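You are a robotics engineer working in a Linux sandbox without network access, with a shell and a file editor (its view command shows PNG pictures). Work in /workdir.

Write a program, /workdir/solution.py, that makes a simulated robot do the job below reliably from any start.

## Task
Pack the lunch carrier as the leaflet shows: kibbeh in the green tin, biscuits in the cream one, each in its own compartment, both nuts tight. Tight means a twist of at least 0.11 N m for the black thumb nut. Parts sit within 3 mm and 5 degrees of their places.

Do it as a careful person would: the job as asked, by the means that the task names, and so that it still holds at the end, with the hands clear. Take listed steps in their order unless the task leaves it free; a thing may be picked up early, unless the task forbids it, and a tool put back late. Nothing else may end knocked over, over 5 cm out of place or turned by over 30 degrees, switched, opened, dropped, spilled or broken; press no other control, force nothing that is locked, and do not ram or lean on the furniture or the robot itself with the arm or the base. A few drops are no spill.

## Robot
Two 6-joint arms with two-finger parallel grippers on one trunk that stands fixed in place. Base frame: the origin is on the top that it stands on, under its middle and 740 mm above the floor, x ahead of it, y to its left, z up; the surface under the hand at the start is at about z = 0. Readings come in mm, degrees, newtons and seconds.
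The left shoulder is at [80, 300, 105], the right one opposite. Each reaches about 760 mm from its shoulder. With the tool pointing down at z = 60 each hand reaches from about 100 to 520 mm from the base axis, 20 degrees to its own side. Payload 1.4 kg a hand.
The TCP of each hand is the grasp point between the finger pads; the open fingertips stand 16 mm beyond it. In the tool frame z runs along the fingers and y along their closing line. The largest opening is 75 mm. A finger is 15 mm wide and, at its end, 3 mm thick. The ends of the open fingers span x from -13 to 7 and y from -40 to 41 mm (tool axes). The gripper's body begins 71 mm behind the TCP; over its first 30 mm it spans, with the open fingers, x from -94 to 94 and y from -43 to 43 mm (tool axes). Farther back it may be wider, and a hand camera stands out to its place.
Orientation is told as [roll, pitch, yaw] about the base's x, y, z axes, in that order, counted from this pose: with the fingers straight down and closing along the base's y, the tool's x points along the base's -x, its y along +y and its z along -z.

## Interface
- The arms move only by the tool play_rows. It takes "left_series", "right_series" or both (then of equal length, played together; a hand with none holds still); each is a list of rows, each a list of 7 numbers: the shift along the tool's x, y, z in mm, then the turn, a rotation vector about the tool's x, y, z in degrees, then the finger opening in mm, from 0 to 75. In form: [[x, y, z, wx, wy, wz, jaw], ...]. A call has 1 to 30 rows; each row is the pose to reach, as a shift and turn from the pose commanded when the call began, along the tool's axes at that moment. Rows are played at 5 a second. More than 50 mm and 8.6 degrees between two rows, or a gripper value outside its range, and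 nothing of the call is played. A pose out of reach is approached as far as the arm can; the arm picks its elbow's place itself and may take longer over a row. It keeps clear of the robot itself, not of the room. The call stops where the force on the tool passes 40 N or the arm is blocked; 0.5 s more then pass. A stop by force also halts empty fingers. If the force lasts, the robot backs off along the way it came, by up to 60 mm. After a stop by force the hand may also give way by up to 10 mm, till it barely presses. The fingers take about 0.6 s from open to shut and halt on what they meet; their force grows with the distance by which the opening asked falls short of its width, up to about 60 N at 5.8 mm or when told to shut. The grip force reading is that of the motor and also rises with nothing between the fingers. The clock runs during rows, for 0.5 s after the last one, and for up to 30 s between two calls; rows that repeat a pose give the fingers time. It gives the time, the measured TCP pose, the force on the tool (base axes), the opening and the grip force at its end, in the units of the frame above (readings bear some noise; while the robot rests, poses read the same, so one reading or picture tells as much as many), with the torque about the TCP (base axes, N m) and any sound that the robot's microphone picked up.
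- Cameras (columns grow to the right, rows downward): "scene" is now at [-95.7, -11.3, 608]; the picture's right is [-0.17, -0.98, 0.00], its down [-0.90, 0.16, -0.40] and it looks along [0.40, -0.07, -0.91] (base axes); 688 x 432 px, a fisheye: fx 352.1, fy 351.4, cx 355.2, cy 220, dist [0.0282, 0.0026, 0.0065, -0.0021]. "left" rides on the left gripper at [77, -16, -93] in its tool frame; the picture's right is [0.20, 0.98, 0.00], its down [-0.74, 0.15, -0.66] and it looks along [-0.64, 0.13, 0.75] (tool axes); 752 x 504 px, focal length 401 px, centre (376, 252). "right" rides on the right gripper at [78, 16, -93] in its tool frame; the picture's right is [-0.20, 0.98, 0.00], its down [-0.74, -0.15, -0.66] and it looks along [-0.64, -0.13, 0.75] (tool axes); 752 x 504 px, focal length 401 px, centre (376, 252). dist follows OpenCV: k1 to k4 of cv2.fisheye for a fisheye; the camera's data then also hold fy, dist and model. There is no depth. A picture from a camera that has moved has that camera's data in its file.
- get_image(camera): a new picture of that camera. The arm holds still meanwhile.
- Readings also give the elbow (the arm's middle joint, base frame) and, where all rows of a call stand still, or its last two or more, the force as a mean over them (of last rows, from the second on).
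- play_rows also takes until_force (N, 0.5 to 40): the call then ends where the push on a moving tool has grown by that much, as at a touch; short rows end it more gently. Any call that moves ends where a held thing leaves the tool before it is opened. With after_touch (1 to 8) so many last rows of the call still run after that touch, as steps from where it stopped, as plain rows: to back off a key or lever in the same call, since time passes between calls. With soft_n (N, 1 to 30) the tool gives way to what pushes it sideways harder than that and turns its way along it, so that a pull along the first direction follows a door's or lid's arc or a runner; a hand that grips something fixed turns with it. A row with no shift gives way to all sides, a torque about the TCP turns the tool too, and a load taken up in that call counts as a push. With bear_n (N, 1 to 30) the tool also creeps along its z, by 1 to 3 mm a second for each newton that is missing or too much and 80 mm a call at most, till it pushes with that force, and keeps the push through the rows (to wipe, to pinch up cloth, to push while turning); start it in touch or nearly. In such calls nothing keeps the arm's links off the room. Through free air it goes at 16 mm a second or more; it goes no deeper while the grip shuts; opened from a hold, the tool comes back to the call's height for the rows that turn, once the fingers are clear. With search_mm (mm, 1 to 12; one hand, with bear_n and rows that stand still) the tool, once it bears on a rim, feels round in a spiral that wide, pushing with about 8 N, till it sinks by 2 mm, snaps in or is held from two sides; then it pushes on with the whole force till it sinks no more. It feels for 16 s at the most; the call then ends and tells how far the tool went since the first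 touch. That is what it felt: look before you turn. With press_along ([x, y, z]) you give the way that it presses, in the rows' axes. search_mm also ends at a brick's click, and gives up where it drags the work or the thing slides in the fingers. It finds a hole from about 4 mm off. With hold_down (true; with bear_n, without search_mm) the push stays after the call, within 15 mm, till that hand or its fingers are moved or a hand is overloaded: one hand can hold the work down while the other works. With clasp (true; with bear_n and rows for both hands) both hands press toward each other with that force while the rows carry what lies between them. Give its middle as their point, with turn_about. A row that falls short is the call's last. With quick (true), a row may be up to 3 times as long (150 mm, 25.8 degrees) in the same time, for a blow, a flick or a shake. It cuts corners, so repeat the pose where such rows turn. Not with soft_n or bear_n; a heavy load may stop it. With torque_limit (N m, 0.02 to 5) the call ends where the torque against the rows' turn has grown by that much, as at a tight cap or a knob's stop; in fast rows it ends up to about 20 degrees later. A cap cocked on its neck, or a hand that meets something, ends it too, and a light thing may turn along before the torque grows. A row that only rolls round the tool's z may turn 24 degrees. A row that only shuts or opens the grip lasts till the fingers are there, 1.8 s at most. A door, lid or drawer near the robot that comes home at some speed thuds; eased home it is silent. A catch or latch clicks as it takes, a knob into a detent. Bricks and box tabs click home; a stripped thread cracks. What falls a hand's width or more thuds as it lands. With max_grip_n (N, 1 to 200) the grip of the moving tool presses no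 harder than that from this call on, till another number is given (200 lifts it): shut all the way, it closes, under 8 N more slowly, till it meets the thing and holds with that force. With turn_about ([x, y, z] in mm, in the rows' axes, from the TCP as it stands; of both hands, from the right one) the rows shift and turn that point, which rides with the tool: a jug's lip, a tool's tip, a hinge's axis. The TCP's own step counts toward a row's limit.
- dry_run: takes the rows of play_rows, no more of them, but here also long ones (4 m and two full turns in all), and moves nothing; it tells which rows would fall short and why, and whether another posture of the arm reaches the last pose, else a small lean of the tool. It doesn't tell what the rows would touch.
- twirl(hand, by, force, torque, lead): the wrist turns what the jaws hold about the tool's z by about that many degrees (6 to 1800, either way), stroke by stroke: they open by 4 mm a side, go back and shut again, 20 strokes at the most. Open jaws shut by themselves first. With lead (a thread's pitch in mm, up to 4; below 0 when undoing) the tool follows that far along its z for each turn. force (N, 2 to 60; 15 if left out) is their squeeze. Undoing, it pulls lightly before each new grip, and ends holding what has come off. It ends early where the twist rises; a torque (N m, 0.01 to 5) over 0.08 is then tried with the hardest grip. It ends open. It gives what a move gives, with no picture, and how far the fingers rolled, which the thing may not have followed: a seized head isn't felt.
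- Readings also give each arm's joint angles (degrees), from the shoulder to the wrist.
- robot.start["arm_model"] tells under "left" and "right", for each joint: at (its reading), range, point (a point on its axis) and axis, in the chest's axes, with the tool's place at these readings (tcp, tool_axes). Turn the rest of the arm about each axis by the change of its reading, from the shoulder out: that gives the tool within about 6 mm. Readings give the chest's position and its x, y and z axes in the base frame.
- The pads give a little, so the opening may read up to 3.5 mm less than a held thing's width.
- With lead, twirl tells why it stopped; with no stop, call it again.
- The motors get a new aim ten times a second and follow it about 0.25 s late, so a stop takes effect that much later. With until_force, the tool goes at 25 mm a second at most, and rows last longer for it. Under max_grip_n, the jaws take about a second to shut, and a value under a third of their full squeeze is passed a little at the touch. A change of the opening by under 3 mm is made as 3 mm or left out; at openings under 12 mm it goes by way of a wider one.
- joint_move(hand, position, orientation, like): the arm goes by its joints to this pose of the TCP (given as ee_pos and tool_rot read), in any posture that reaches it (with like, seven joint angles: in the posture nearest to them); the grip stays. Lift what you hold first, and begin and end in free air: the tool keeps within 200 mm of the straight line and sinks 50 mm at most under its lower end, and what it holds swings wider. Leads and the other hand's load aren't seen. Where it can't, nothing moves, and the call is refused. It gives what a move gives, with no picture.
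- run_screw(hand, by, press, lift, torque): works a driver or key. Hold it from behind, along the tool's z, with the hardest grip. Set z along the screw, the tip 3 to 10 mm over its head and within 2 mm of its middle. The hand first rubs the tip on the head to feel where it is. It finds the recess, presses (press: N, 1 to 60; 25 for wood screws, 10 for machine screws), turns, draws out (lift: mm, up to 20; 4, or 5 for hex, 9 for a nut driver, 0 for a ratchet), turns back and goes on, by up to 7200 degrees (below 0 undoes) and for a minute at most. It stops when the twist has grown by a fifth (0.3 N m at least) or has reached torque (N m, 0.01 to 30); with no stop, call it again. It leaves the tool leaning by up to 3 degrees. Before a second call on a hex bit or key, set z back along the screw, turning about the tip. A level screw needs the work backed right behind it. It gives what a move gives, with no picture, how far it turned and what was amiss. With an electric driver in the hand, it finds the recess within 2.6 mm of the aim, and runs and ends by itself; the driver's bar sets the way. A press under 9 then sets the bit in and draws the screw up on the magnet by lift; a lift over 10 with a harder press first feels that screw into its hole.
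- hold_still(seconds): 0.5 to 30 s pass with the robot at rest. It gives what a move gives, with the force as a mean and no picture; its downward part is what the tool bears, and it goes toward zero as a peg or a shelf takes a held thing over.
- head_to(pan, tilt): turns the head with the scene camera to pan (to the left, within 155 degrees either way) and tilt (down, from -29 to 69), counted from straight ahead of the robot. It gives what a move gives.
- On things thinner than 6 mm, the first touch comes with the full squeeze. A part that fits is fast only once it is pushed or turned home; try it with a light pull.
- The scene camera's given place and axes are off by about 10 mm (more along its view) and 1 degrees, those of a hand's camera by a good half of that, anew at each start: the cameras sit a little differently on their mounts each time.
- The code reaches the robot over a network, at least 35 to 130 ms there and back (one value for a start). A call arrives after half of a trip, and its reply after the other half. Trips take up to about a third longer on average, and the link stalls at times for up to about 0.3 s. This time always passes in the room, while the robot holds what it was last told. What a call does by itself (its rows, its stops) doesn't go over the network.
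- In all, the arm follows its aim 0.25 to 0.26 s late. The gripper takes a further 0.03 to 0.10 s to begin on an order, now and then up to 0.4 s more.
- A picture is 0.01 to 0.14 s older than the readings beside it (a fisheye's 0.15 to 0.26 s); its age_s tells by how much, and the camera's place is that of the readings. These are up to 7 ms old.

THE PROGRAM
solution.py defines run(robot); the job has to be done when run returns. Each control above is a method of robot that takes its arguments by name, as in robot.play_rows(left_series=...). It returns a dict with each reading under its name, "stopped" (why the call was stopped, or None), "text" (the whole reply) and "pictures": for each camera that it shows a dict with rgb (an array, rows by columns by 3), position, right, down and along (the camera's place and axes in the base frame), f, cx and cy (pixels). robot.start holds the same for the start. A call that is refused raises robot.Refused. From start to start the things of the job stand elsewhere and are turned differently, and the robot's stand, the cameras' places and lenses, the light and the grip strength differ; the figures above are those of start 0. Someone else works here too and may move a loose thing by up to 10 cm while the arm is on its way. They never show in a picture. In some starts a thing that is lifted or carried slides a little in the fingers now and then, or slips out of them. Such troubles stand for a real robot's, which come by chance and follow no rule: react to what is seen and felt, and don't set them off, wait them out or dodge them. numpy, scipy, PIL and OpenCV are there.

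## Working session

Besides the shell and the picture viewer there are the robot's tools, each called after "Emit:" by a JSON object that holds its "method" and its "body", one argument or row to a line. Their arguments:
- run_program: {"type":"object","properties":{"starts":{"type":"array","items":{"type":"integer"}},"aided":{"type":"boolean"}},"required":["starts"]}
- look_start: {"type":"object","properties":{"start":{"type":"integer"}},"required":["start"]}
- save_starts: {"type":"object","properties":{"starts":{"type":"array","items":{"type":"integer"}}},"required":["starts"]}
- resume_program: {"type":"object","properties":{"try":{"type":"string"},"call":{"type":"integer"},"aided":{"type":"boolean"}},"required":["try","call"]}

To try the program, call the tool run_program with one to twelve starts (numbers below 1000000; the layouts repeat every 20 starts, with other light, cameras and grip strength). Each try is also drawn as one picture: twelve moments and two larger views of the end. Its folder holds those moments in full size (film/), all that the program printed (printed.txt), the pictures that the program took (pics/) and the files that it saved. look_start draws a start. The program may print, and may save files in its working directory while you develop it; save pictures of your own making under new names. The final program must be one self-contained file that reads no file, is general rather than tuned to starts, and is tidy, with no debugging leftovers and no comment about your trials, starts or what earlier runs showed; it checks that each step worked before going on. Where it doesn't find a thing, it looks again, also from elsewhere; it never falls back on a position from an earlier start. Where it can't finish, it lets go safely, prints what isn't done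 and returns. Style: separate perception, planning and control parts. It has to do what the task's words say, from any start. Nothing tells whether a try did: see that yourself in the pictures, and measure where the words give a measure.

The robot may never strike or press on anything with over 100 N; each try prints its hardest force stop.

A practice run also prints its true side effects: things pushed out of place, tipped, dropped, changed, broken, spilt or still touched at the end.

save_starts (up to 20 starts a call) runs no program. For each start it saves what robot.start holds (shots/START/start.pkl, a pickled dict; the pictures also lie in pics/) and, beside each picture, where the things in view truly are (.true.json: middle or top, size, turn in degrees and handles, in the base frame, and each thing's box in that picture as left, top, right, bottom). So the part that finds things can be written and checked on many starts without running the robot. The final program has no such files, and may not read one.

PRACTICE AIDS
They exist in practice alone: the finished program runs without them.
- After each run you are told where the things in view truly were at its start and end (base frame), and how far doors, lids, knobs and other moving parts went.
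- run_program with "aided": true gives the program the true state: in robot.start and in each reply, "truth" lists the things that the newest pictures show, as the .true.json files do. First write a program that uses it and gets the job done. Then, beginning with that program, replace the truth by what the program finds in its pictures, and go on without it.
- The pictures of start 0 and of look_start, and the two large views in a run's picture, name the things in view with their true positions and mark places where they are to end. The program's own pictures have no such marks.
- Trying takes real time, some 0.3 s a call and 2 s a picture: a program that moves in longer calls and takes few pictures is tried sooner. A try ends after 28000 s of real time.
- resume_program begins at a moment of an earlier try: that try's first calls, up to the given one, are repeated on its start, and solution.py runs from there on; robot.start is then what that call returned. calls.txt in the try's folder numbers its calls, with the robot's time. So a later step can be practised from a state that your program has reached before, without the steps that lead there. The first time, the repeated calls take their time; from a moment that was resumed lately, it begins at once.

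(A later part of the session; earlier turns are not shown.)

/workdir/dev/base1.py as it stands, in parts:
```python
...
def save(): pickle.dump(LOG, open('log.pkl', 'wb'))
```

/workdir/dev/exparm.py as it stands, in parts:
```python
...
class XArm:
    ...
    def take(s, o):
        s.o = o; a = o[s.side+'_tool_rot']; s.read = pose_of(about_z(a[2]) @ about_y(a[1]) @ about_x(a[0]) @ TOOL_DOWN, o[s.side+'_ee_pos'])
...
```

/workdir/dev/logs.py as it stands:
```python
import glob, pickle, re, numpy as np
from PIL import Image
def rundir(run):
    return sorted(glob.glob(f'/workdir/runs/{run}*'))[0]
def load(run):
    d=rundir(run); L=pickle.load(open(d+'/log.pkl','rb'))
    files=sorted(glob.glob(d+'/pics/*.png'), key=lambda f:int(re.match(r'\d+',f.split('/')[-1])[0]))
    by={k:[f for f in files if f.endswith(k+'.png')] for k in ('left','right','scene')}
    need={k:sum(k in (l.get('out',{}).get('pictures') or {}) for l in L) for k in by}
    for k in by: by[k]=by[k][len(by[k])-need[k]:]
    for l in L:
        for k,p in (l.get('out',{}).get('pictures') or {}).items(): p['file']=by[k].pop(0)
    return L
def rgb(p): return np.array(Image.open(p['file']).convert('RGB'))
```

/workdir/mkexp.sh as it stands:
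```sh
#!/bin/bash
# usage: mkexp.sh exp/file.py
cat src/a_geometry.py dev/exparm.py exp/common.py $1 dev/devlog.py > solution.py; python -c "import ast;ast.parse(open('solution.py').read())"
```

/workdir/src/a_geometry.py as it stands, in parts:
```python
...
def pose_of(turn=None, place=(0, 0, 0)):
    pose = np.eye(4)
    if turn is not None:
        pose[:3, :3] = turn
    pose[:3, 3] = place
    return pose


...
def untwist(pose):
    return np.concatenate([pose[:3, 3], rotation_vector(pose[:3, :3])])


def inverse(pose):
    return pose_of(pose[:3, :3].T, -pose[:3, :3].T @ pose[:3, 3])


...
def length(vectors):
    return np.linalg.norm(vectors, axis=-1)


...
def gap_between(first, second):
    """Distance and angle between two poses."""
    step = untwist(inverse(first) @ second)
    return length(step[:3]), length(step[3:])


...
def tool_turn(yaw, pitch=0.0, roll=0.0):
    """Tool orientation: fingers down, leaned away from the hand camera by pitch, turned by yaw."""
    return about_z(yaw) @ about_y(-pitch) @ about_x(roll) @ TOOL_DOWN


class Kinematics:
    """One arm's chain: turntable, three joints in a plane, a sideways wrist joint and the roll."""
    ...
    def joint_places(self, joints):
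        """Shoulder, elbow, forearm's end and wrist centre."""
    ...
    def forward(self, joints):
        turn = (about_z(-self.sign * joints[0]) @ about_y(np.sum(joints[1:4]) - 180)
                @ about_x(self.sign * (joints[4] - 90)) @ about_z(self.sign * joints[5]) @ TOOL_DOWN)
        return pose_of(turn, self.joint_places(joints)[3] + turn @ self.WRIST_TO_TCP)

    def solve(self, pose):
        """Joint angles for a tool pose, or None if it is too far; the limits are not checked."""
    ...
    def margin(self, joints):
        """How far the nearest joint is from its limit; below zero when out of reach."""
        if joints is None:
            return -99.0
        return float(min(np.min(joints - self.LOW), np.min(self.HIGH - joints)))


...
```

View /tmp/b.png

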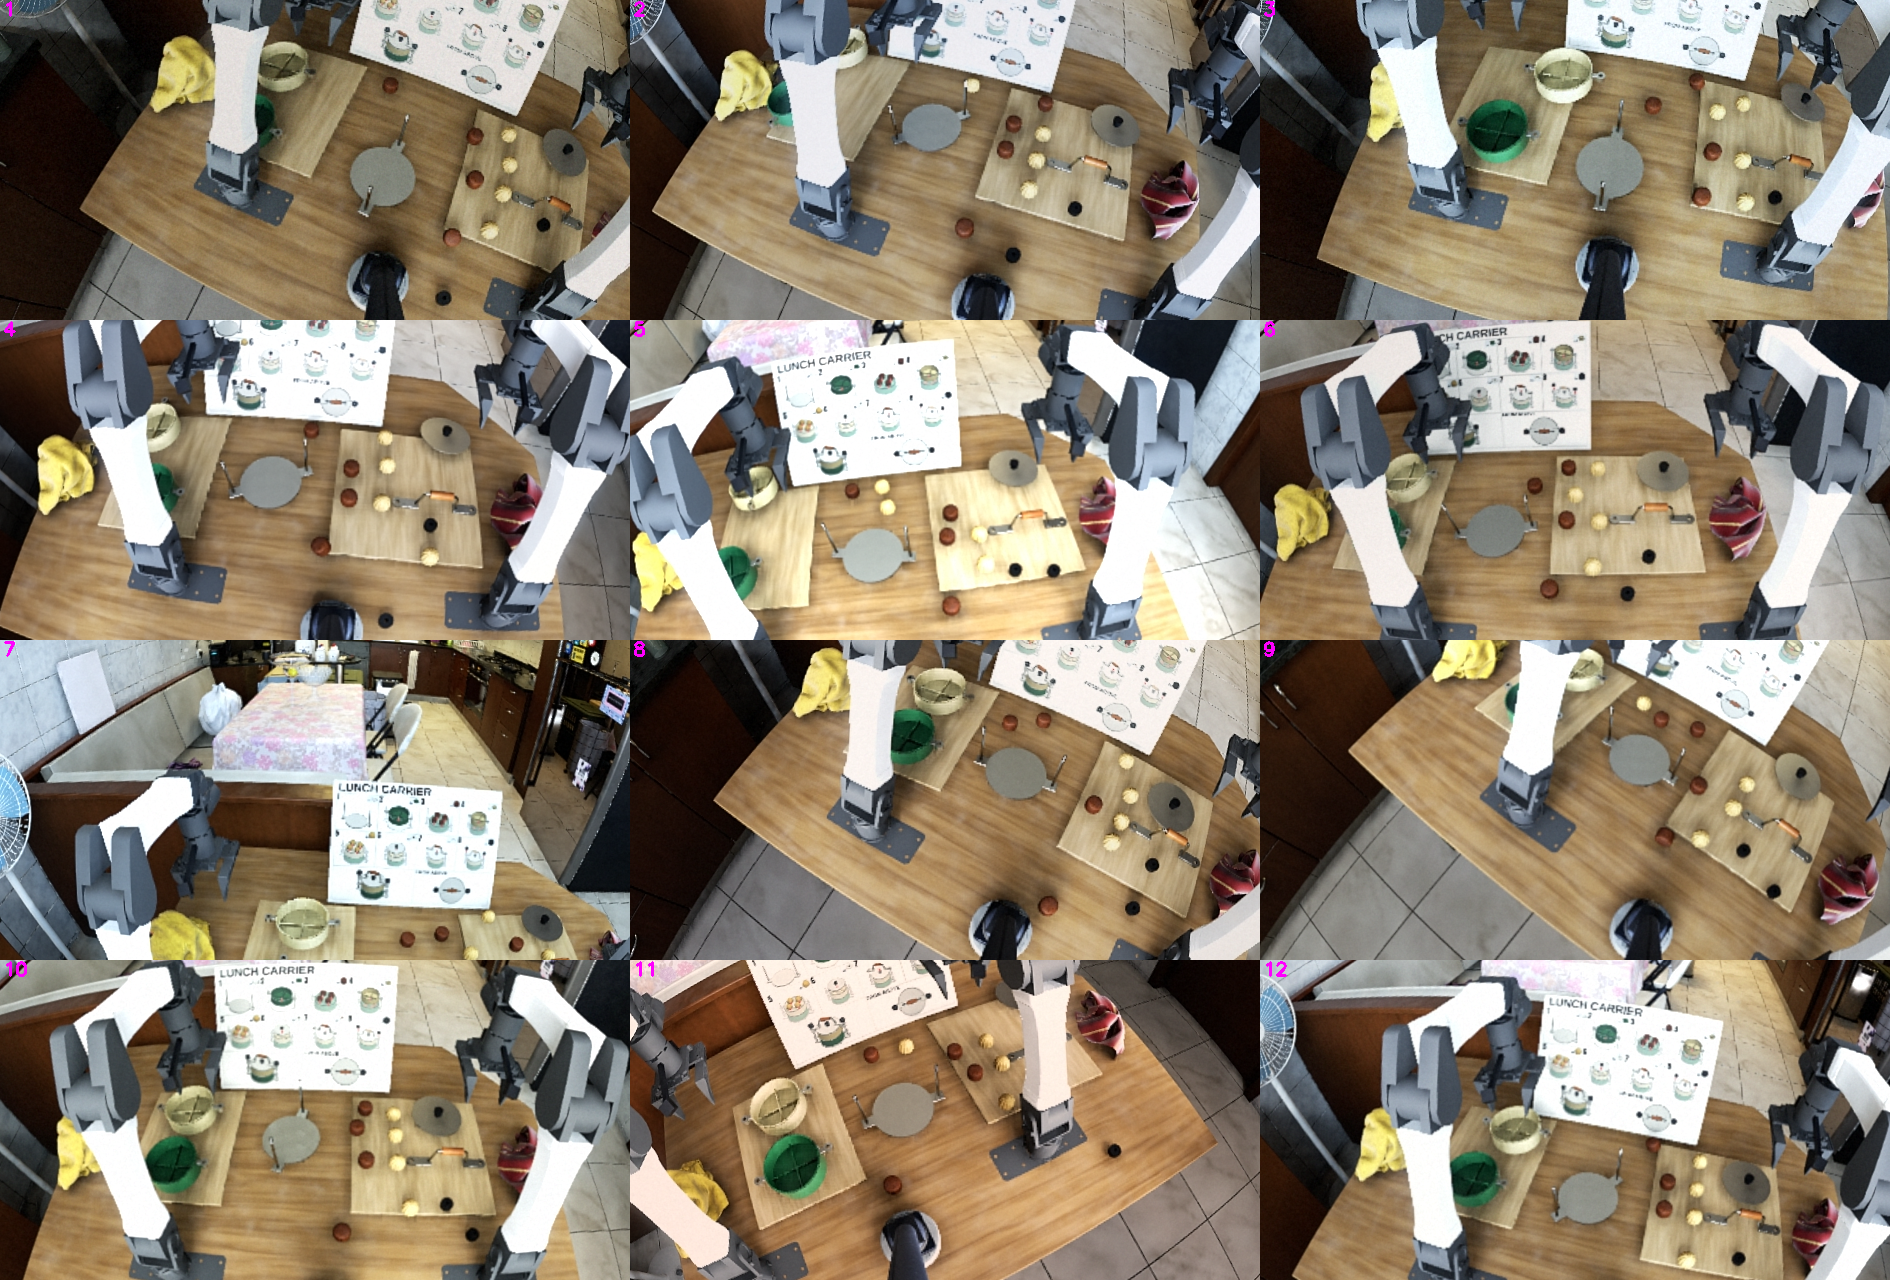

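View /tmp/a.png

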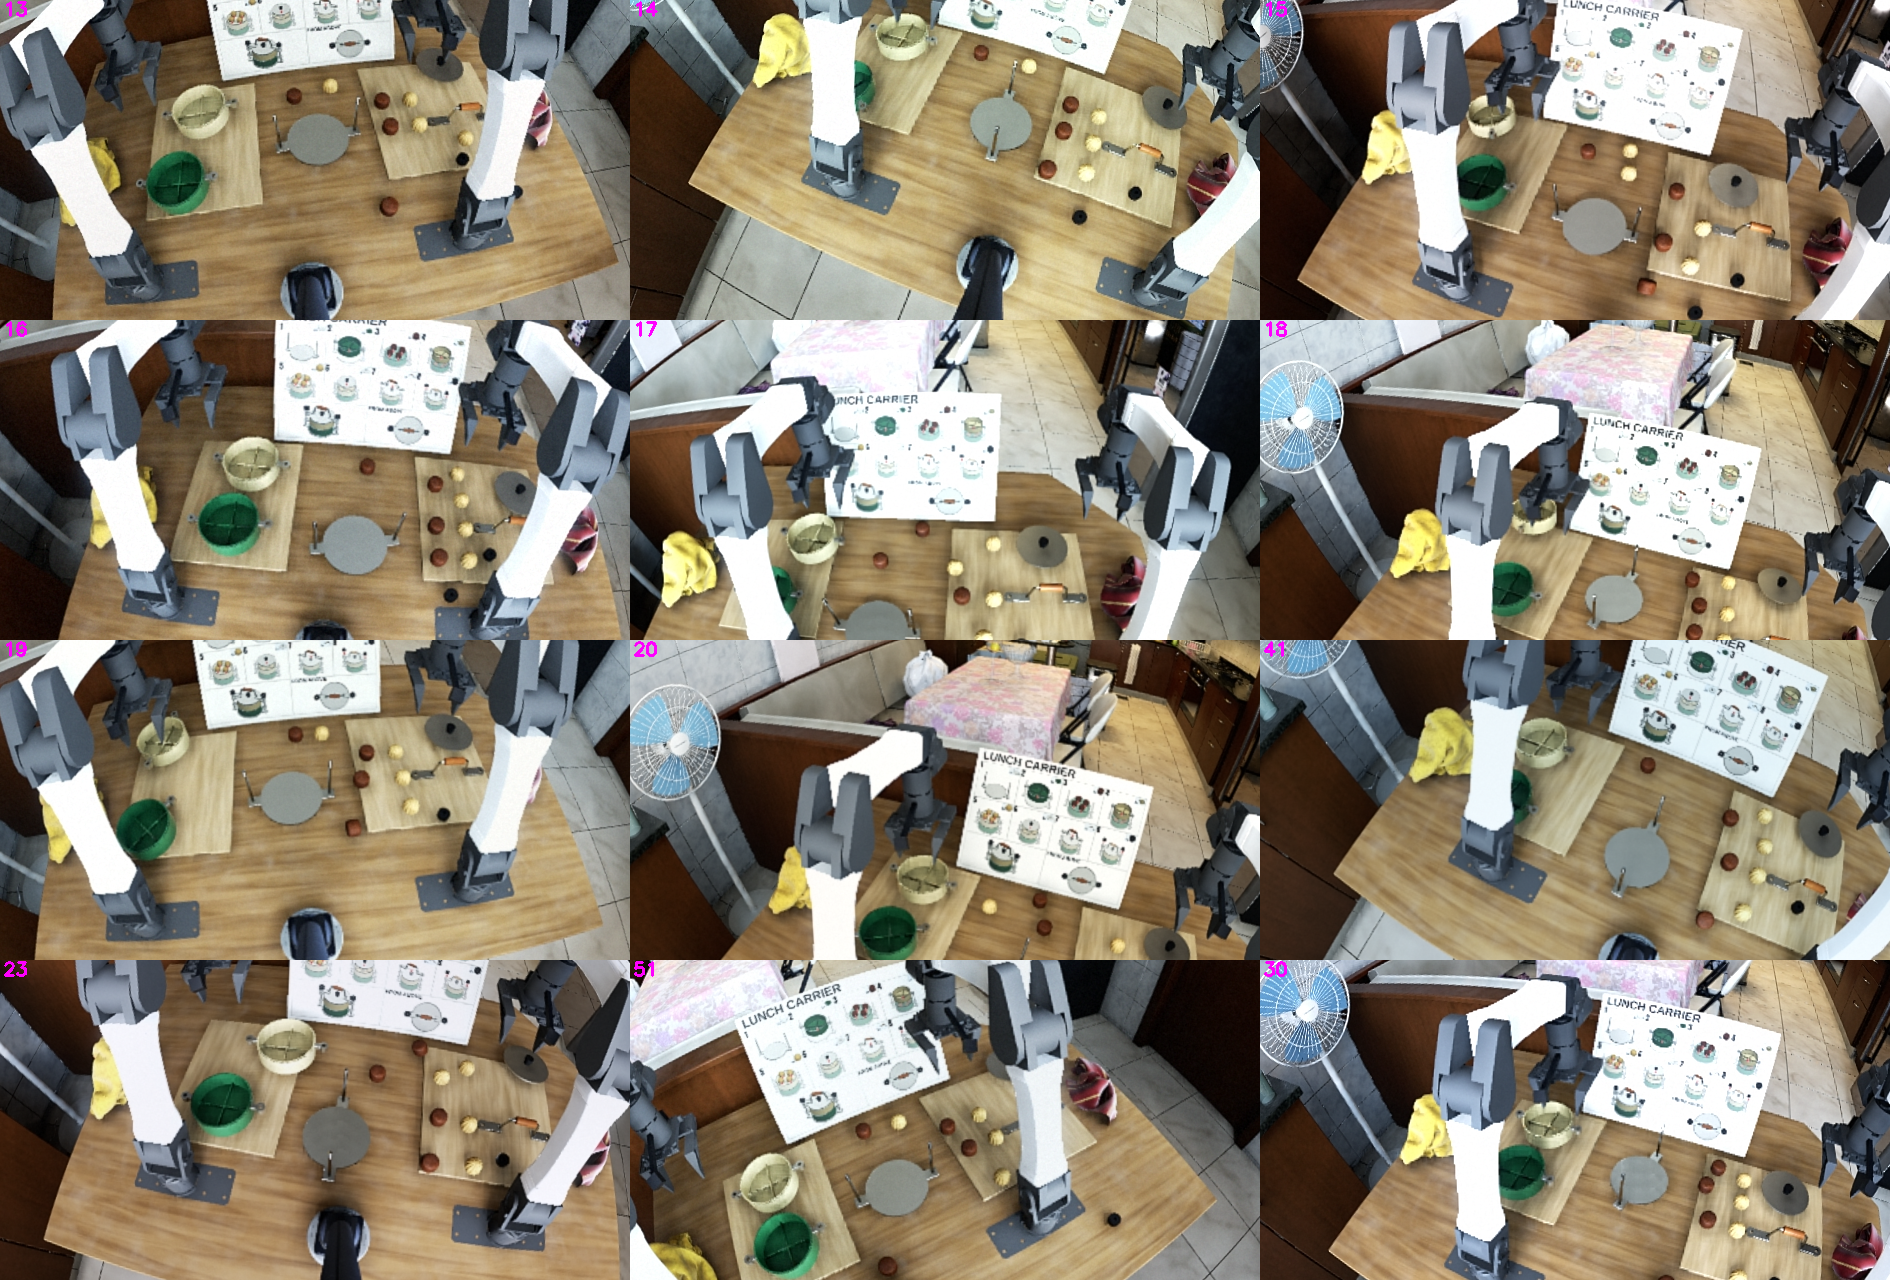

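```bash
cd /workdir
cat > /tmp/t.py <<'E'
import sys; sys.path.insert(0,'/workdir/dev'); sys.path.insert(0,'/workdir/src')
from a_geometry import *
import pickle, logs
np.set_printoptions(suppress=True, precision=1, linewidth=200)
k=Kinematics('left')
for q in ([0,-10,70,85,90,0],[0,-20,80,85,90,0],[0,-15,90,85,90,0],[0,-5,80,85,90,0],[0,-30,95,80,90,0],[0,-25,100,85,90,0]):
    T=k.forward(np.array(q,float)); print(q,T[:3,3],180-sum(q[1:4]),k.joint_places(np.array(q,float))[1:, [0,2]].ravel())
for s in range(20):
    st=pickle.load(open(f'/workdir/shots/{s}/start.pkl','rb'))
    print(s, st['left_ee_pos'], st['right_ee_pos'], st['right_tool_rot'], st['head pan, tilt'], st['pictures']['scene']['position'])
L=logs.load('014')
print(L[5]['out']['text'])
E
python /tmp/t.py
```

```text
[0, -10, 70, 85, 90, 0] [318.1 300.  317.5] 35 [ 34.2 365.  216.4 539.5 258.8 478.9]
[0, -20, 80, 85, 90, 0] [273.7 300.  305.6] 35 [-10.3 353.1 171.9 527.6 214.4 467. ]
[0, -15, 90, 85, 90, 0] [273.7 300.  240.6] 20 [ 11.7 360.  232.8 481.4 258.2 411.9]
[0, -5, 80, 85, 90, 0] [319.  300.  248.6] 20 [ 57.  368.  278.2 489.4 303.5 419.9]
[0, -30, 95, 80, 90, 0] [246.5 300.  269.6] 35 [-52.  333.6 144.7 491.6 187.2 431. ]
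[0, -25, 100, 85, 90, 0] [230.4 300.  224.9] 20 [-31.6 344.3 189.6 465.7 214.9 396.1]
0 [398.2, 297.3, 135.6] [398.0, -298.5, 130.7] [0.1, 0.0, -0.2] [-10.0, 66.2] [-95.7 -11.3 608. ]
1 [400.2, 297.6, 108.9] [399.0, -299.1, 130.8] [-0.4, -0.3, 0.1] [24.4, 67.8] [-102.9   26.   606.1]
2 [397.0, 297.7, 131.8] [398.5, -298.0, 130.9] [0.1, -0.1, -0.2] [18.0, 63.4] [-94.   21.4 611.3]
3 [397.6, 297.9, 131.3] [399.1, -297.7, 130.8] [0.1, -0.2, 0.0] [12.8, 68.8] [-100.1   13.7  605.1]
4 [398.5, 297.4, 131.0] [399.6, -297.4, 130.3] [0.3, -0.4, 0.0] [5.8, 62.5] [-89.7   7.1 612.3]
5 [398.2, 297.7, 131.3] [397.3, -297.7, 131.0] [0.2, 0.2, -0.1] [-8.6, 53.9] [-78.8 -12.3 623.8]
6 [399.7, 297.5, 118.0] [397.7, -297.8, 130.9] [0.2, 0.1, -0.1] [0.0, 56.6] [-81.3  -0.  620. ]
7 [397.1, 297.8, 131.3] [158.7, -539.6, 130.8] [-0.5, 0.2, -0.1] [4.4, 36.7] [-61.1   7.5 651.2]
8 [398.0, 297.4, 132.1] [397.4, -297.6, 131.4] [0.3, 0.1, 0.0] [29.2, 68.8] [-106.4   29.9  605.1]
9 [398.2, 297.7, 132.4] [397.5, -297.9, 131.3] [0.2, 0.2, -0.1] [36.6, 68.8] [-110.7   36.5  605.1]
10 [396.8, 297.8, 132.2] [398.4, -297.8, 131.0] [0.1, -0.1, -0.1] [2.0, 56.7] [-81.4   2.8 619.9]
11 [398.9, 297.8, 125.1] [398.3, -298.4, 130.7] [0.1, -0.1, -0.2] [-26.4, 68.8] [-105.   -27.2  605.1]
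12 [398.1, 297.9, 135.2] [398.0, -298.3, 131.0] [0.1, 0.0, -0.2] [15.6, 51.4] [-78.1  22.9 627.4]
13 [400.1, 298.1, 115.1] [398.1, -297.4, 130.8] [0.2, 0.0, -0.1] [-9.0, 64.7] [-93.3 -10.6 609.7]
14 [399.0, 297.4, 118.4] [398.3, -298.5, 131.0] [0.1, -0.1, -0.3] [20.4, 68.8] [-102.5   21.4  605.1]
15 [397.9, 297.7, 131.4] [398.7, -298.2, 130.9] [0.1, -0.2, -0.2] [16.2, 57.2] [-85.1  21.7 619.2]
16 [397.7, 297.7, 131.6] [398.3, -298.0, 131.1] [0.2, -0.1, -0.1] [4.8, 61.2] [-87.7   6.1 613.9]
17 [398.1, 297.4, 130.8] [399.2, -297.7, 130.6] [0.2, -0.3, 0.0] [3.8, 48.7] [-72.1   5.8 631.5]
18 [398.7, 297.1, 128.3] [398.0, -297.8, 130.8] [0.2, -0.1, -0.1] [20.6, 44.1] [-73.1  32.6 638.8]
19 [399.0, 298.2, 125.8] [398.3, -298.8, 130.8] [0.2, -0.1, 0.5] [-7.7, 64.3] [-92.5  -9.1 610.2]
time_s: 6.3
left_ee_pos: [398.2, 297.3, 135.5]
left_tool_rot: [-0.3, 0.1, 0.0]
left_force: [0.7, 0.1, 0.1]
left_mean force: [0.01, -0.3, -0.09]
left_moment: [0.06, 0.0, -0.01]
left_finger_gap: 75.0
left_finger_force: 0.0
left_joint angles: [0.3, 25.1, 0.0, 71.4, 83.5, 89.7, 0.3]
left_elbow: [192.1, 298.9, 344.0]
right_ee_pos: [232.8, -174.6, 28.9]
right_tool_rot: [2.2, -3.0, 55.2]
right_force: [-0.3, -0.7, -0.9]
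right_mean force: [-0.14, 0.1, -0.29]
right_moment: [-0.02, -0.02, 0.0]
right_finger_gap: 37.9
right_finger_force: 0.1
right_joint angles: [37.2, -1.4, 0.0, 127.9, 51.3, 86.9, -18.0]
right_elbow: [71.0, -292.0, 369.1]
right joints allow a turn about the tool's z of: [150.0, -100.0]
chest position: [0.0, 0.4, 105.1]
chest axes: [[1.0, 0.0, 0.0], [0.0, 1.0, 0.0], [0.0, 0.0, 1.0]]
head pan, tilt: [-10.0, 66.2]
```

```bash
cd /workdir; cat > exp/e17.py <<'E'
def both(r, L, R, ql, qr):
    seq = {}
    n = 1
    while True:
        ok = True
        for a, q in ((L, ql), (R, qr)):
            q0 = a.k.solve(a.cmd); seq[a] = [a.k.forward(q0+(np.array(q, float)-q0)*k/n) for k in range(n+1)]
            ok &= all(np.all(np.array(gap_between(x, y)) < (40, 8)) for x, y in zip(seq[a], seq[a][1:]))
        if ok: break
        n += 1
    o = r.play_rows(**{a.side+'_series': [[*map(float, untwist(inverse(a.cmd) @ T)), 75.] for T in seq[a][1:]] for a in (L, R)})
    for a in (L, R): a.cmd = seq[a][-1]; a.take(o)
    if o['stopped'] or any('reach' in k for k in o): print(o['text'][-600:])
def experiment(r):
    L = XArm(r, 'left', np.zeros(9)); R = XArm(r, 'right', np.zeros(9))
    P = lambda a: [a, -20, 95, 85, 90, 0]
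    both(r, L, R, P(L.k.solve(L.cmd)[0]), P(R.k.solve(R.cmd)[0]))
    both(r, L, R, P(-70), P(-70))
    r.head_to(pan=0, tilt=64); r.get_image(camera='scene'); r.get_image(camera='left'); r.get_image(camera='right')
    both(r, L, R, P(25), P(25)); r.get_image(camera='scene'); r.get_image(camera='left'); r.get_image(camera='right')
E
./mkexp.sh exp/e17.py
```

```text
(no output)
```

Emit:
{"method": "run_program", "body": {
  "starts": [1,3,7,10,11,19],
  "aided": true
}}

```text
start 1: the program ran to its end; ended at 10 s after 10 calls; force stops 0; side effects: none; picture: runs/026_start1/film.png
truly, at the start (base frame, mm): lunch carrier frame middle [197.0, 63.0, 56.0], turned 176.0 degrees; enamel tin middle [193.0, 356.0, 28.0], turned -95.0 degrees; enamel tin middle [357.0, 362.0, 28.0], turned -92.0 degrees; kibbeh ball middle [129.0, -98.0, 16.0], turned 155.0 degrees; maamoul biscuit middle [172.0, -164.0, 21.0], turned 148.0 degrees; kibbeh ball middle [257.0, -108.0, 21.0], turned -90.0 degrees; maamoul biscuit middle [257.0, -173.0, 21.0], turned -90.0 degrees; kibbeh ball middle [356.0, -85.0, 21.0], turned -123.0 degrees; maamoul biscuit middle [327.0, -173.0, 21.0], turned -90.0 degrees; kibbeh ball middle [411.0, 122.0, 13.0], turned 36.0 degrees; maamoul biscuit middle [402.0, -159.0, 21.0], turned 28.0 degrees; carrier lid middle [425.0, -303.0, 22.0], turned 122.0 degrees; carrying handle middle [265.0, -283.0, 35.0], turned -90.0 degrees; black thumb nut middle [225.0, -272.0, 18.0], turned 173.0 degrees; black thumb nut middle [19.0, -119.0, 10.0], turned -69.0 degrees; tin board middle [293.0, 309.0, 4.0], turned -90.0 degrees
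truly, at the end (base frame, mm): lunch carrier frame middle [197.0, 63.0, 56.0], turned 176.0 degrees; enamel tin middle [193.0, 356.0, 28.0], turned -95.0 degrees; enamel tin middle [357.0, 362.0, 28.0], turned -92.0 degrees; kibbeh ball middle [129.0, -98.0, 16.0], turned 155.0 degrees; maamoul biscuit middle [172.0, -164.0, 21.0], turned 148.0 degrees; kibbeh ball middle [257.0, -108.0, 21.0], turned -90.0 degrees; maamoul biscuit middle [257.0, -173.0, 21.0], turned -90.0 degrees; kibbeh ball middle [356.0, -85.0, 21.0], turned -123.0 degrees; maamoul biscuit middle [327.0, -173.0, 21.0], turned -90.0 degrees; kibbeh ball middle [411.0, 122.0, 13.0], turned 36.0 degrees; maamoul biscuit middle [402.0, -159.0, 21.0], turned 28.0 degrees; carrier lid middle [425.0, -303.0, 22.0], turned 122.0 degrees; carrying handle middle [265.0, -283.0, 35.0], turned -90.0 degrees; black thumb nut middle [225.0, -272.0, 18.0], turned 173.0 degrees; black thumb nut middle [19.0, -119.0, 10.0], turned -69.0 degrees; pastry board middle [295.0, -228.0, 4.0], turned -90.0 degrees

start 3: the program ran to its end; ended at 9 s after 10 calls; force stops 0; side effects: none; picture: runs/026_start3/film.png
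truly, at the start (base frame, mm): lunch carrier frame middle [189.0, 31.0, 56.0], turned 179.0 degrees; enamel tin middle [211.0, 254.0, 28.0], turned -92.0 degrees; enamel tin middle [369.0, 163.0, 28.0], turned -89.0 degrees; kibbeh ball middle [159.0, -144.0, 21.0], turned -30.0 degrees; maamoul biscuit middle [170.0, -232.0, 21.0], turned -62.0 degrees; kibbeh ball middle [257.0, -158.0, 21.0], turned -90.0 degrees; maamoul biscuit middle [257.0, -223.0, 21.0], turned -90.0 degrees; kibbeh ball middle [341.0, -30.0, 13.0], turned 21.0 degrees; maamoul biscuit middle [359.0, -165.0, 21.0], turned 69.0 degrees; kibbeh ball middle [427.0, -117.0, 17.0], turned -48.0 degrees; maamoul biscuit middle [397.0, -223.0, 21.0], turned -90.0 degrees; carrier lid middle [454.0, -380.0, 21.0], turned 81.0 degrees; carrying handle middle [265.0, -333.0, 35.0], turned -90.0 degrees; black thumb nut middle [190.0, -293.0, 18.0], turned -90.0 degrees; pastry board middle [295.0, -278.0, 4.0], turned -90.0 degrees; tin board middle [287.0, 252.0, 4.0], turned -92.0 degrees
truly, at the end (base frame, mm): lunch carrier frame middle [189.0, 31.0, 56.0], turned 179.0 degrees; enamel tin middle [211.0, 254.0, 28.0], turned -92.0 degrees; enamel tin middle [369.0, 163.0, 28.0], turned -89.0 degrees; kibbeh ball middle [159.0, -144.0, 21.0], turned -30.0 degrees; maamoul biscuit middle [170.0, -232.0, 21.0], turned -62.0 degrees; kibbeh ball middle [257.0, -158.0, 21.0], turned -90.0 degrees; maamoul biscuit middle [257.0, -223.0, 21.0], turned -90.0 degrees; kibbeh ball middle [341.0, -30.0, 13.0], turned 21.0 degrees; maamoul biscuit middle [359.0, -165.0, 21.0], turned 69.0 degrees; kibbeh ball middle [427.0, -117.0, 17.0], turned -48.0 degrees; maamoul biscuit middle [397.0, -223.0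, 21.0], turned -90.0 degrees; carrier lid middle [454.0, -380.0, 21.0], turned 81.0 degrees; carrying handle middle [265.0, -333.0, 35.0], turned -90.0 degrees; black thumb nut middle [190.0, -293.0, 18.0], turned -90.0 degrees; black thumb nut middle [155.0, -346.0, 18.0], turned -13.0 degrees; tin board middle [287.0, 252.0, 4.0], turned -92.0 degrees

start 7: the program ran to its end; ended at 10 s after 10 calls; force stops 0; side effects: none; picture: runs/026_start7/film.png
truly, at the start (base frame, mm): lunch carrier frame middle [251.0, -147.0, 56.0], turned -89.0 degrees; enamel tin middle [245.0, 150.0, 28.0], turned 161.0 degrees; enamel tin middle [426.0, 100.0, 28.0], turned -90.0 degrees; kibbeh ball middle [214.0, -300.0, 21.0], turned -106.0 degrees; maamoul biscuit middle [237.0, -373.0, 21.0], turned -90.0 degrees; kibbeh ball middle [391.0, -405.0, 21.0], turned 71.0 degrees; maamoul biscuit middle [357.0, -485.0, 21.0], turned -90.0 degrees; kibbeh ball middle [408.0, -140.0, 13.0], turned 74.0 degrees; maamoul biscuit middle [369.0, -284.0, 21.0], turned -18.0 degrees; kibbeh ball middle [427.0, -224.0, 13.0], turned -95.0 degrees; maamoul biscuit middle [480.0, -354.0, 21.0], turned -162.0 degrees; carrier lid middle [461.0, -507.0, 22.0], turned 82.0 degrees; carrying handle middle [315.0, -483.0, 35.0], turned -90.0 degrees; black thumb nut middle [227.0, -439.0, 18.0], turned -74.0 degrees; black thumb nut middle [156.0, -355.0, 10.0], turned 174.0 degrees; yellow t-shirt middle [310.0, 367.0, 36.0], its own corners (two of the hem, then the upper outer ends) [[241.0, 373.0, 1.0], [304.0, 362.0, 1.0], [367.0, 306.0, 12.0], [251.0, 423.0, 4.0]], the middle of its top edge [396.0, 364.0, 2.0], 17% lying open
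truly, at the end (base frame, mm): lunch carrier frame middle [251.0, -147.0, 56.0], turned -89.0 degrees; enamel tin middle [245.0, 150.0, 28.0], turned 161.0 degrees; enamel tin middle [426.0, 100.0, 28.0], turned -90.0 degrees; kibbeh ball middle [214.0, -300.0, 21.0], turned -106.0 degrees; maamoul biscuit middle [237.0, -373.0, 21.0], turned -90.0 degrees; kibbeh ball middle [391.0, -405.0, 21.0], turned 71.0 degrees; kibbeh ball middle [408.0, -140.0, 13.0], turned 74.0 degrees; maamoul biscuit middle [369.0, -284.0, 21.0], turned -18.0 degrees; kibbeh ball middle [427.0, -224.0, 13.0], turned -95.0 degrees; maamoul biscuit middle [480.0, -354.0, 21.0], turned -162.0 degrees; carrier lid middle [461.0, -507.0, 22.0], turned 82.0 degrees; carrying handle middle [315.0, -483.0, 35.0], turned -90.0 degrees; black thumb nut middle [227.0, -439.0, 18.0], turned -74.0 degrees; black thumb nut middle [156.0, -355.0, 10.0], turned 174.0 degrees; yellow t-shirt middle [310.0, 367.0, 36.0], its own corners (two of the hem, then the upper outer ends) [[241.0, 373.0, 1.0], [304.0, 362.0, 1.0], [367.0, 306.0, 12.0], [251.0, 423.0, 4.0]], the middle of its top edge [396.0, 364.0, 2.0], 17% lying open; tin board middle [350.0, 100.0, 4.0], turned -90.0 degrees

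start 10: the program ran to its end; ended at 9 s after 10 calls; force stops 0; side effects: none; picture: runs/026_start10/film.png
truly, at the start (base frame, mm): lunch carrier frame middle [365.0, 104.0, 56.0], turned -15.0 degrees; enamel tin middle [274.0, 350.0, 28.0], turned -90.0 degrees; enamel tin middle [426.0, 350.0, 28.0], turned -90.0 degrees; kibbeh ball middle [151.0, -13.0, 13.0], turned -92.0 degrees; maamoul biscuit middle [205.0, -143.0, 21.0], turned -55.0 degrees; kibbeh ball middle [307.0, -58.0, 21.0], turned -90.0 degrees; maamoul biscuit middle [307.0, -123.0, 21.0], turned -90.0 degrees; kibbeh ball middle [390.0, -39.0, 21.0], turned -36.0 degrees; maamoul biscuit middle [377.0, -123.0, 21.0], turned -90.0 degrees; kibbeh ball middle [447.0, -58.0, 21.0], turned -90.0 degrees; maamoul biscuit middle [437.0, -122.0, 21.0], turned 0.0 degrees; carrier lid middle [440.0, -226.0, 22.0], turned 1.0 degrees; carrying handle middle [315.0, -233.0, 35.0], turned -90.0 degrees; black thumb nut middle [211.0, -216.0, 18.0], turned -50.0 degrees; black thumb nut middle [153.0, -268.0, 10.0], turned 37.0 degrees; tin board middle [350.0, 350.0, 4.0], turned -90.0 degrees
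truly, at the end (base frame, mm): lunch carrier frame middle [365.0, 104.0, 56.0], turned -15.0 degrees; enamel tin middle [274.0, 350.0, 28.0], turned -90.0 degrees; enamel tin middle [426.0, 350.0, 28.0], turned -90.0 degrees; kibbeh ball middle [151.0, -13.0, 13.0], turned -92.0 degrees; maamoul biscuit middle [205.0, -143.0, 21.0], turned -55.0 degrees; kibbeh ball middle [307.0, -58.0, 21.0], turned -90.0 degrees; maamoul biscuit middle [307.0, -123.0, 21.0], turned -90.0 degrees; kibbeh ball middle [390.0, -39.0, 21.0], turned -36.0 degrees; maamoul biscuit middle [377.0, -123.0, 21.0], turned -90.0 degrees; kibbeh ball middle [447.0, -58.0, 21.0], turned -90.0 degrees; maamoul biscuit middle [437.0, -122.0, 21.0], turned 0.0 degrees; carrier lid middle [440.0, -226.0, 22.0], turned 1.0 degrees; carrying handle middle [315.0, -233.0, 35.0], turned -90.0 degrees; black thumb nut middle [211.0, -216.0, 18.0], turned -50.0 degrees; black thumb nut middle [153.0, -268.0, 10.0], turned 37.0 degrees; pastry board middle [345.0, -178.0, 4.0], turned -90.0 degrees

start 11: the program ran to its end; ended at 9 s after 10 calls; force stops 0; side effects: none; picture: runs/026_start11/film.png
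truly, at the start (base frame, mm): lunch carrier frame middle [252.0, -91.0, 56.0], turned -93.0 degrees; enamel tin middle [224.0, 150.0, 28.0], turned -90.0 degrees; enamel tin middle [376.0, 150.0, 28.0], turned -90.0 degrees; kibbeh ball middle [110.0, -11.0, 13.0], turned 115.0 degrees; maamoul biscuit middle [169.0, -283.0, 21.0], turned 174.0 degrees; kibbeh ball middle [257.0, -258.0, 21.0], turned -90.0 degrees; maamoul biscuit middle [257.0, -323.0, 21.0], turned -90.0 degrees; kibbeh ball middle [327.0, -245.0, 21.0], turned -21.0 degrees; maamoul biscuit middle [327.0, -323.0, 21.0], turned -90.0 degrees; kibbeh ball middle [412.0, -80.0, 13.0], turned -161.0 degrees; maamoul biscuit middle [401.0, -159.0, 13.0], turned 46.0 degrees; carrier lid middle [434.0, -479.0, 22.0], turned -179.0 degrees; carrying handle middle [265.0, -433.0, 35.0], turned -90.0 degrees; black thumb nut middle [-22.0, -430.0, 10.0], turned -96.0 degrees; pastry board middle [295.0, -378.0, 4.0], turned -90.0 degrees; yellow t-shirt middle [260.0, 417.0, 36.0], its own corners (two of the hem, then the upper outer ends) [[191.0, 423.0, 1.0], [254.0, 412.0, 1.0], [317.0, 356.0, 12.0], [201.0, 473.0, 4.0]], the middle of its top edge [346.0, 414.0, 2.0], 17% lying open
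truly, at the end (base frame, mm): lunch carrier frame middle [252.0, -91.0, 56.0], turned -93.0 degrees; enamel tin middle [224.0, 150.0, 28.0], turned -90.0 degrees; enamel tin middle [376.0, 150.0, 28.0], turned -90.0 degrees; kibbeh ball middle [110.0, -11.0, 13.0], turned 115.0 degrees; maamoul biscuit middle [169.0, -283.0, 21.0], turned 174.0 degrees; kibbeh ball middle [257.0, -258.0, 21.0], turned -90.0 degrees; maamoul biscuit middle [257.0, -323.0, 21.0], turned -90.0 degrees; kibbeh ball middle [327.0, -245.0, 21.0], turned -21.0 degrees; maamoul biscuit middle [327.0, -323.0, 21.0], turned -90.0 degrees; kibbeh ball middle [412.0, -80.0, 13.0], turned -161.0 degrees; maamoul biscuit middle [401.0, -159.0, 13.0], turned 46.0 degrees; carrier lid middle [434.0, -479.0, 22.0], turned -179.0 degrees; carrying handle middle [265.0, -433.0, 35.0], turned -90.0 degrees; black thumb nut middle [178.0, -366.0, 18.0], turned -66.0 degrees; black thumb nut middle [-22.0, -430.0, 10.0], turned -96.0 degrees; tin board middle [300.0, 150.0, 4.0], turned -90.0 degrees

start 19: the program ran to its end; ended at 9 s after 10 calls; force stops 0; side effects: none; picture: runs/026_start19/film.png
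truly, at the start (base frame, mm): lunch carrier frame middle [291.0, 12.0, 56.0], turned -90.0 degrees; enamel tin middle [244.0, 311.0, 28.0], turned 135.0 degrees; enamel tin middle [479.0, 302.0, 28.0], turned 164.0 degrees; kibbeh ball middle [202.0, -100.0, 16.0], turned 1.0 degrees; maamoul biscuit middle [237.0, -223.0, 21.0], turned -90.0 degrees; kibbeh ball middle [308.0, -134.0, 21.0], turned 41.0 degrees; maamoul biscuit middle [307.0, -223.0, 21.0], turned -90.0 degrees; kibbeh ball middle [377.0, -158.0, 21.0], turned -90.0 degrees; maamoul biscuit middle [377.0, -223.0, 21.0], turned -90.0 degrees; kibbeh ball middle [455.0, -10.0, 13.0], turned -155.0 degrees; maamoul biscuit middle [455.0, -69.0, 13.0], turned -71.0 degrees; carrier lid middle [431.0, -371.0, 22.0], turned 173.0 degrees; carrying handle middle [315.0, -333.0, 35.0], turned -90.0 degrees; black thumb nut middle [209.0, -285.0, 18.0], turned -145.0 degrees; pastry board middle [345.0, -278.0, 4.0], turned -90.0 degrees; tin board middle [343.0, 252.0, 4.0], turned -92.0 degrees
truly, at the end (base frame, mm): lunch carrier frame middle [291.0, 12.0, 56.0], turned -90.0 degrees; enamel tin middle [244.0, 311.0, 28.0], turned 135.0 degrees; enamel tin middle [479.0, 302.0, 28.0], turned 164.0 degrees; kibbeh ball middle [202.0, -100.0, 16.0], turned 1.0 degrees; maamoul biscuit middle [237.0, -223.0, 21.0], turned -90.0 degrees; kibbeh ball middle [308.0, -134.0, 21.0], turned 41.0 degrees; maamoul biscuit middle [307.0, -223.0, 21.0], turned -90.0 degrees; kibbeh ball middle [377.0, -158.0, 21.0], turned -90.0 degrees; maamoul biscuit middle [377.0, -223.0, 21.0], turned -90.0 degrees; kibbeh ball middle [455.0, -10.0, 13.0], turned -155.0 degrees; maamoul biscuit middle [455.0, -69.0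, 13.0], turned -71.0 degrees; carrier lid middle [431.0, -371.0, 22.0], turned 173.0 degrees; carrying handle middle [315.0, -333.0, 35.0], turned -90.0 degrees; black thumb nut middle [209.0, -285.0, 18.0], turned -145.0 degrees; black thumb nut middle [186.0, -408.0, 10.0], turned 111.0 degrees; tin board middle [343.0, 252.0, 4.0], turned -92.0 degrees
```

```bash
ls /workdir/runs | tail -7
```

```text
023_start0
026_start1
026_start10
026_start11
026_start19
026_start3
026_start7
```

```bash
cd /workdir; cat > /tmp/t.py <<'E'
import sys; sys.path.insert(0,'/workdir/dev')
import logs, numpy as np
from PIL import Image
ims=[]
for s in (1,3,7,10,11,19):
    L=logs.load(f'026_start{s}' if s!=1 else '026_start1') 
    P=[l['out']['pictures']['scene'] for l in L[1:] if 'scene' in (l['out'].get('pictures') or {})]
    print(s,len(P),[l['call'] for l in L] if s==1 else '')
    ims+= [logs.rgb(p)[40:400,30:660] for p in P[-2:]]
Image.fromarray(np.vstack([np.hstack(ims[i:i+4]) for i in range(0,12,4)])).resize((2000,857)).save('/tmp/a.png')
E
python /tmp/t.py
```

```text
1 2 ['start', 'play_rows', 'play_rows', 'head_to', 'get_image', 'get_image', 'get_image', 'play_rows', 'get_image', 'get_image', 'get_image']
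3 2 
7 2 
10 2 
11 2 
19 2 
```

View /tmp/a.png

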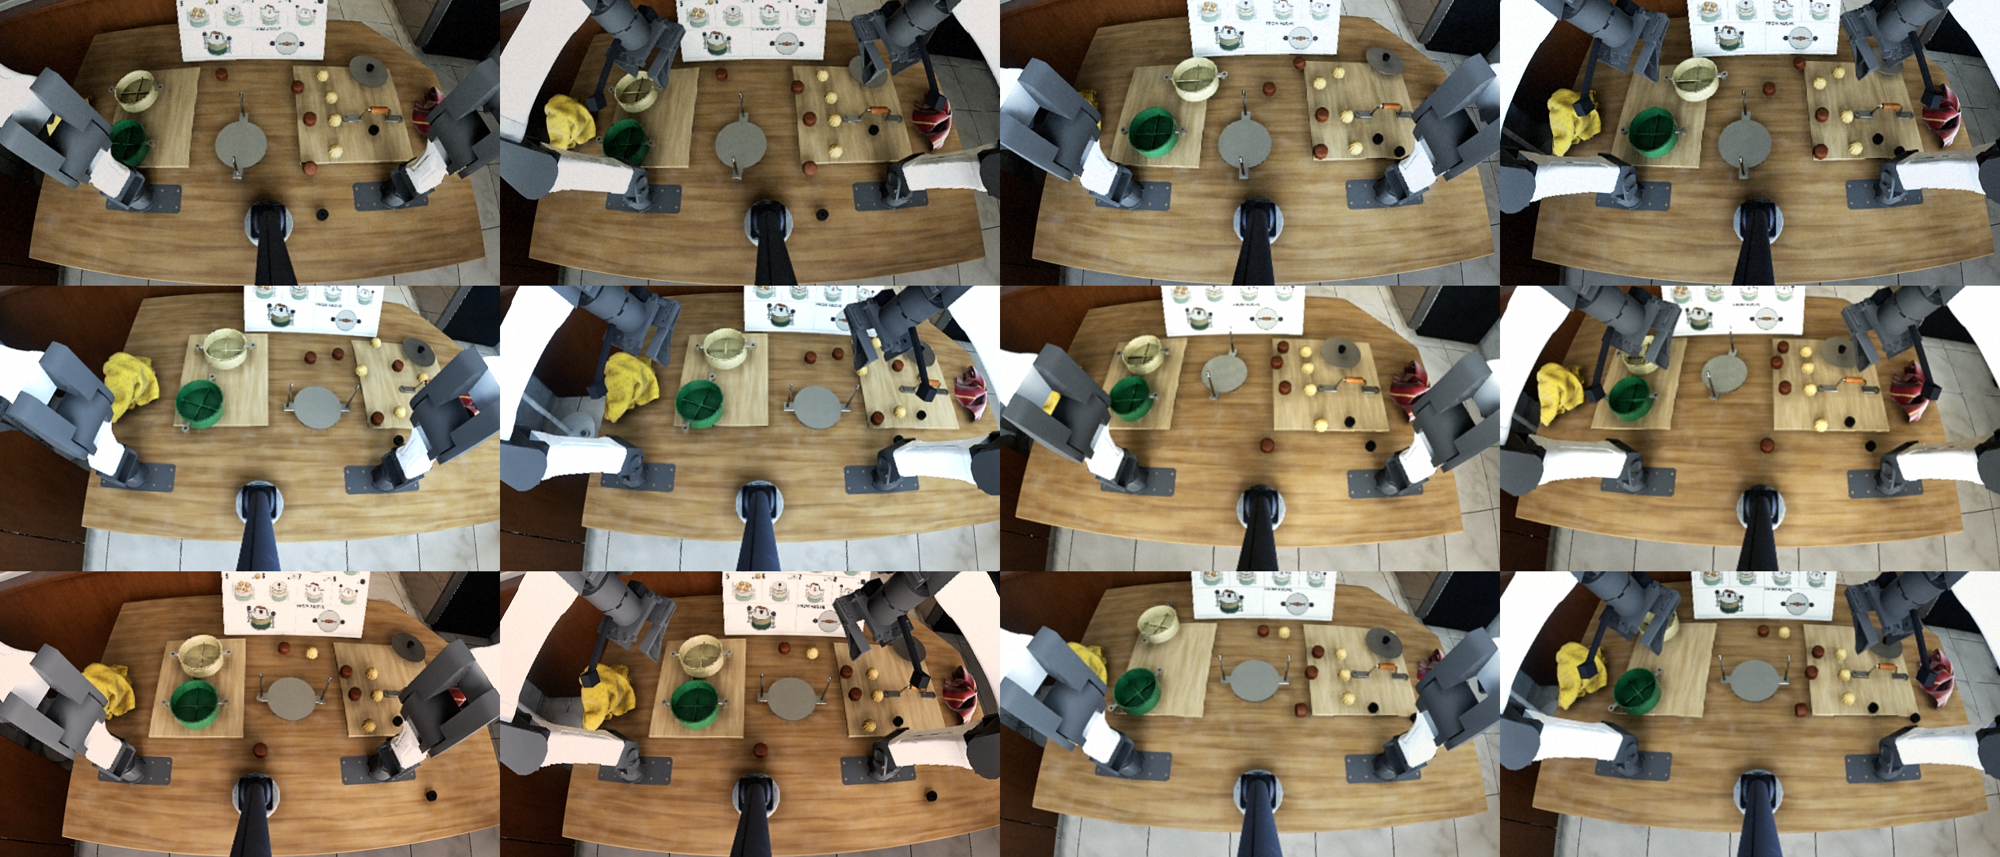

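```bash
cd /workdir; sed -n '1,/^def experiment/p' exp/e17.py | head -n -1 > exp/e18.py; cat >> exp/e18.py <<'E'
def experiment(r):
    L = XArm(r, 'left', np.zeros(9)); R = XArm(r, 'right', np.zeros(9))
    P = lambda a: [a, -30, 75, 80, 90, 0]
    both(r, L, R, P(L.k.solve(L.cmd)[0]), P(R.k.solve(R.cmd)[0]))
    r.head_to(pan=0, tilt=64); r.get_image(camera='scene')
    both(r, L, R, P(-30), P(-30)); r.get_image(camera='scene')
    both(r, L, R, P(-30), [40, 5, 100, 70, 90, 0])
    rng = np.random.default_rng(1); data = []; k = 0
    while len(data) < 700:
        az = rng.uniform(-60, 100); rad = rng.uniform(70, 260) if len(data) < 450 else rng.uniform(200, 560)
        p = R.k.base*[1,1,0] + [rad*np.cos(np.radians(az)), rad*np.sin(np.radians(az)), rng.uniform(15, 160)]
        if len(data) >= 450 and length(p[:2]) > 190 and p[1] < 100: continue
        T = pose_of(tool_turn(az+rng.uniform(-120, 120), rng.uniform(-35, 35), rng.uniform(-10, 10)), p); q = R.k.solve(T)
        if R.k.margin(q) < 0: continue
        o = r.dry_run(right_series=[[*map(float, untwist(inverse(R.cmd) @ T)), 40.]]); data.append((T, q, o['text']))
        if len(data) < 4 or ('body' in o['text'] and k < 2): print(o['text'][:500]); k += 'body' in o['text']
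    pickle.dump(data, open('dry.pkl', 'wb'))
E
./mkexp.sh exp/e18.py
```

```text
(no output)
```

Emit:
{"method": "run_program", "body": {
  "starts": [7],
  "aided": true
}}

```text
start 7: the program ran to its end; ended at 72 s after 706 calls; force stops 0; side effects: none; picture: runs/027_start7/film.png
truly, at the start (base frame, mm): lunch carrier frame middle [251.0, -147.0, 56.0], turned -89.0 degrees; enamel tin middle [245.0, 150.0, 28.0], turned 161.0 degrees; enamel tin middle [426.0, 100.0, 28.0], turned -90.0 degrees; kibbeh ball middle [214.0, -300.0, 21.0], turned -106.0 degrees; maamoul biscuit middle [237.0, -373.0, 21.0], turned -90.0 degrees; kibbeh ball middle [391.0, -405.0, 21.0], turned 71.0 degrees; maamoul biscuit middle [357.0, -485.0, 21.0], turned -90.0 degrees; kibbeh ball middle [408.0, -140.0, 13.0], turned 74.0 degrees; maamoul biscuit middle [369.0, -284.0, 21.0], turned -18.0 degrees; kibbeh ball middle [427.0, -224.0, 13.0], turned -95.0 degrees; maamoul biscuit middle [480.0, -354.0, 21.0], turned -162.0 degrees; carrier lid middle [461.0, -507.0, 22.0], turned 82.0 degrees; carrying handle middle [315.0, -483.0, 35.0], turned -90.0 degrees; black thumb nut middle [227.0, -439.0, 18.0], turned -74.0 degrees; black thumb nut middle [156.0, -355.0, 10.0], turned 174.0 degrees; yellow t-shirt middle [310.0, 367.0, 36.0], its own corners (two of the hem, then the upper outer ends) [[241.0, 373.0, 1.0], [304.0, 362.0, 1.0], [367.0, 306.0, 12.0], [251.0, 423.0, 4.0]], the middle of its top edge [396.0, 364.0, 2.0], 17% lying open
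truly, at the end (base frame, mm): lunch carrier frame middle [251.0, -147.0, 56.0], turned -89.0 degrees; enamel tin middle [245.0, 150.0, 28.0], turned 161.0 degrees; enamel tin middle [426.0, 100.0, 28.0], turned -90.0 degrees; kibbeh ball middle [214.0, -300.0, 21.0], turned -106.0 degrees; maamoul biscuit middle [237.0, -373.0, 21.0], turned -90.0 degrees; kibbeh ball middle [391.0, -405.0, 21.0], turned 71.0 degrees; maamoul biscuit middle [357.0, -485.0, 21.0], turned -90.0 degrees; kibbeh ball middle [408.0, -140.0, 13.0], turned 74.0 degrees; maamoul biscuit middle [369.0, -284.0, 21.0], turned -18.0 degrees; kibbeh ball middle [427.0, -224.0, 13.0], turned -95.0 degrees; maamoul biscuit middle [480.0, -354.0, 21.0], turned -162.0 degrees; carrier lid middle [461.0, -507.0, 22.0], turned 82.0 degrees; carrying handle middle [315.0, -483.0, 35.0], turned -90.0 degrees; tin board middle [350.0, 100.0, 4.0], turned -90.0 degrees; pastry board middle [345.0, -428.0, 4.0], turned -90.0 degrees; lunch carrier leaflet middle [615.0, -160.0, 133.0], turned -90.0 degrees
every row is in reach
every row is in reach
every row is in reach
right hand would fall short: row 1 (row 1: the arm would meet the robot's body; short by 16.0 mm and 4.0 degrees; no clear posture reaches the last pose from here)
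right hand would fall short: row 1 (row 1: the arm would meet the robot's body; short by 91.0 mm and 8.0 degrees; no clear posture reaches the last pose from here)
```

```bash
ls /workdir/runs | tail -1
```

```text
027_start7
```

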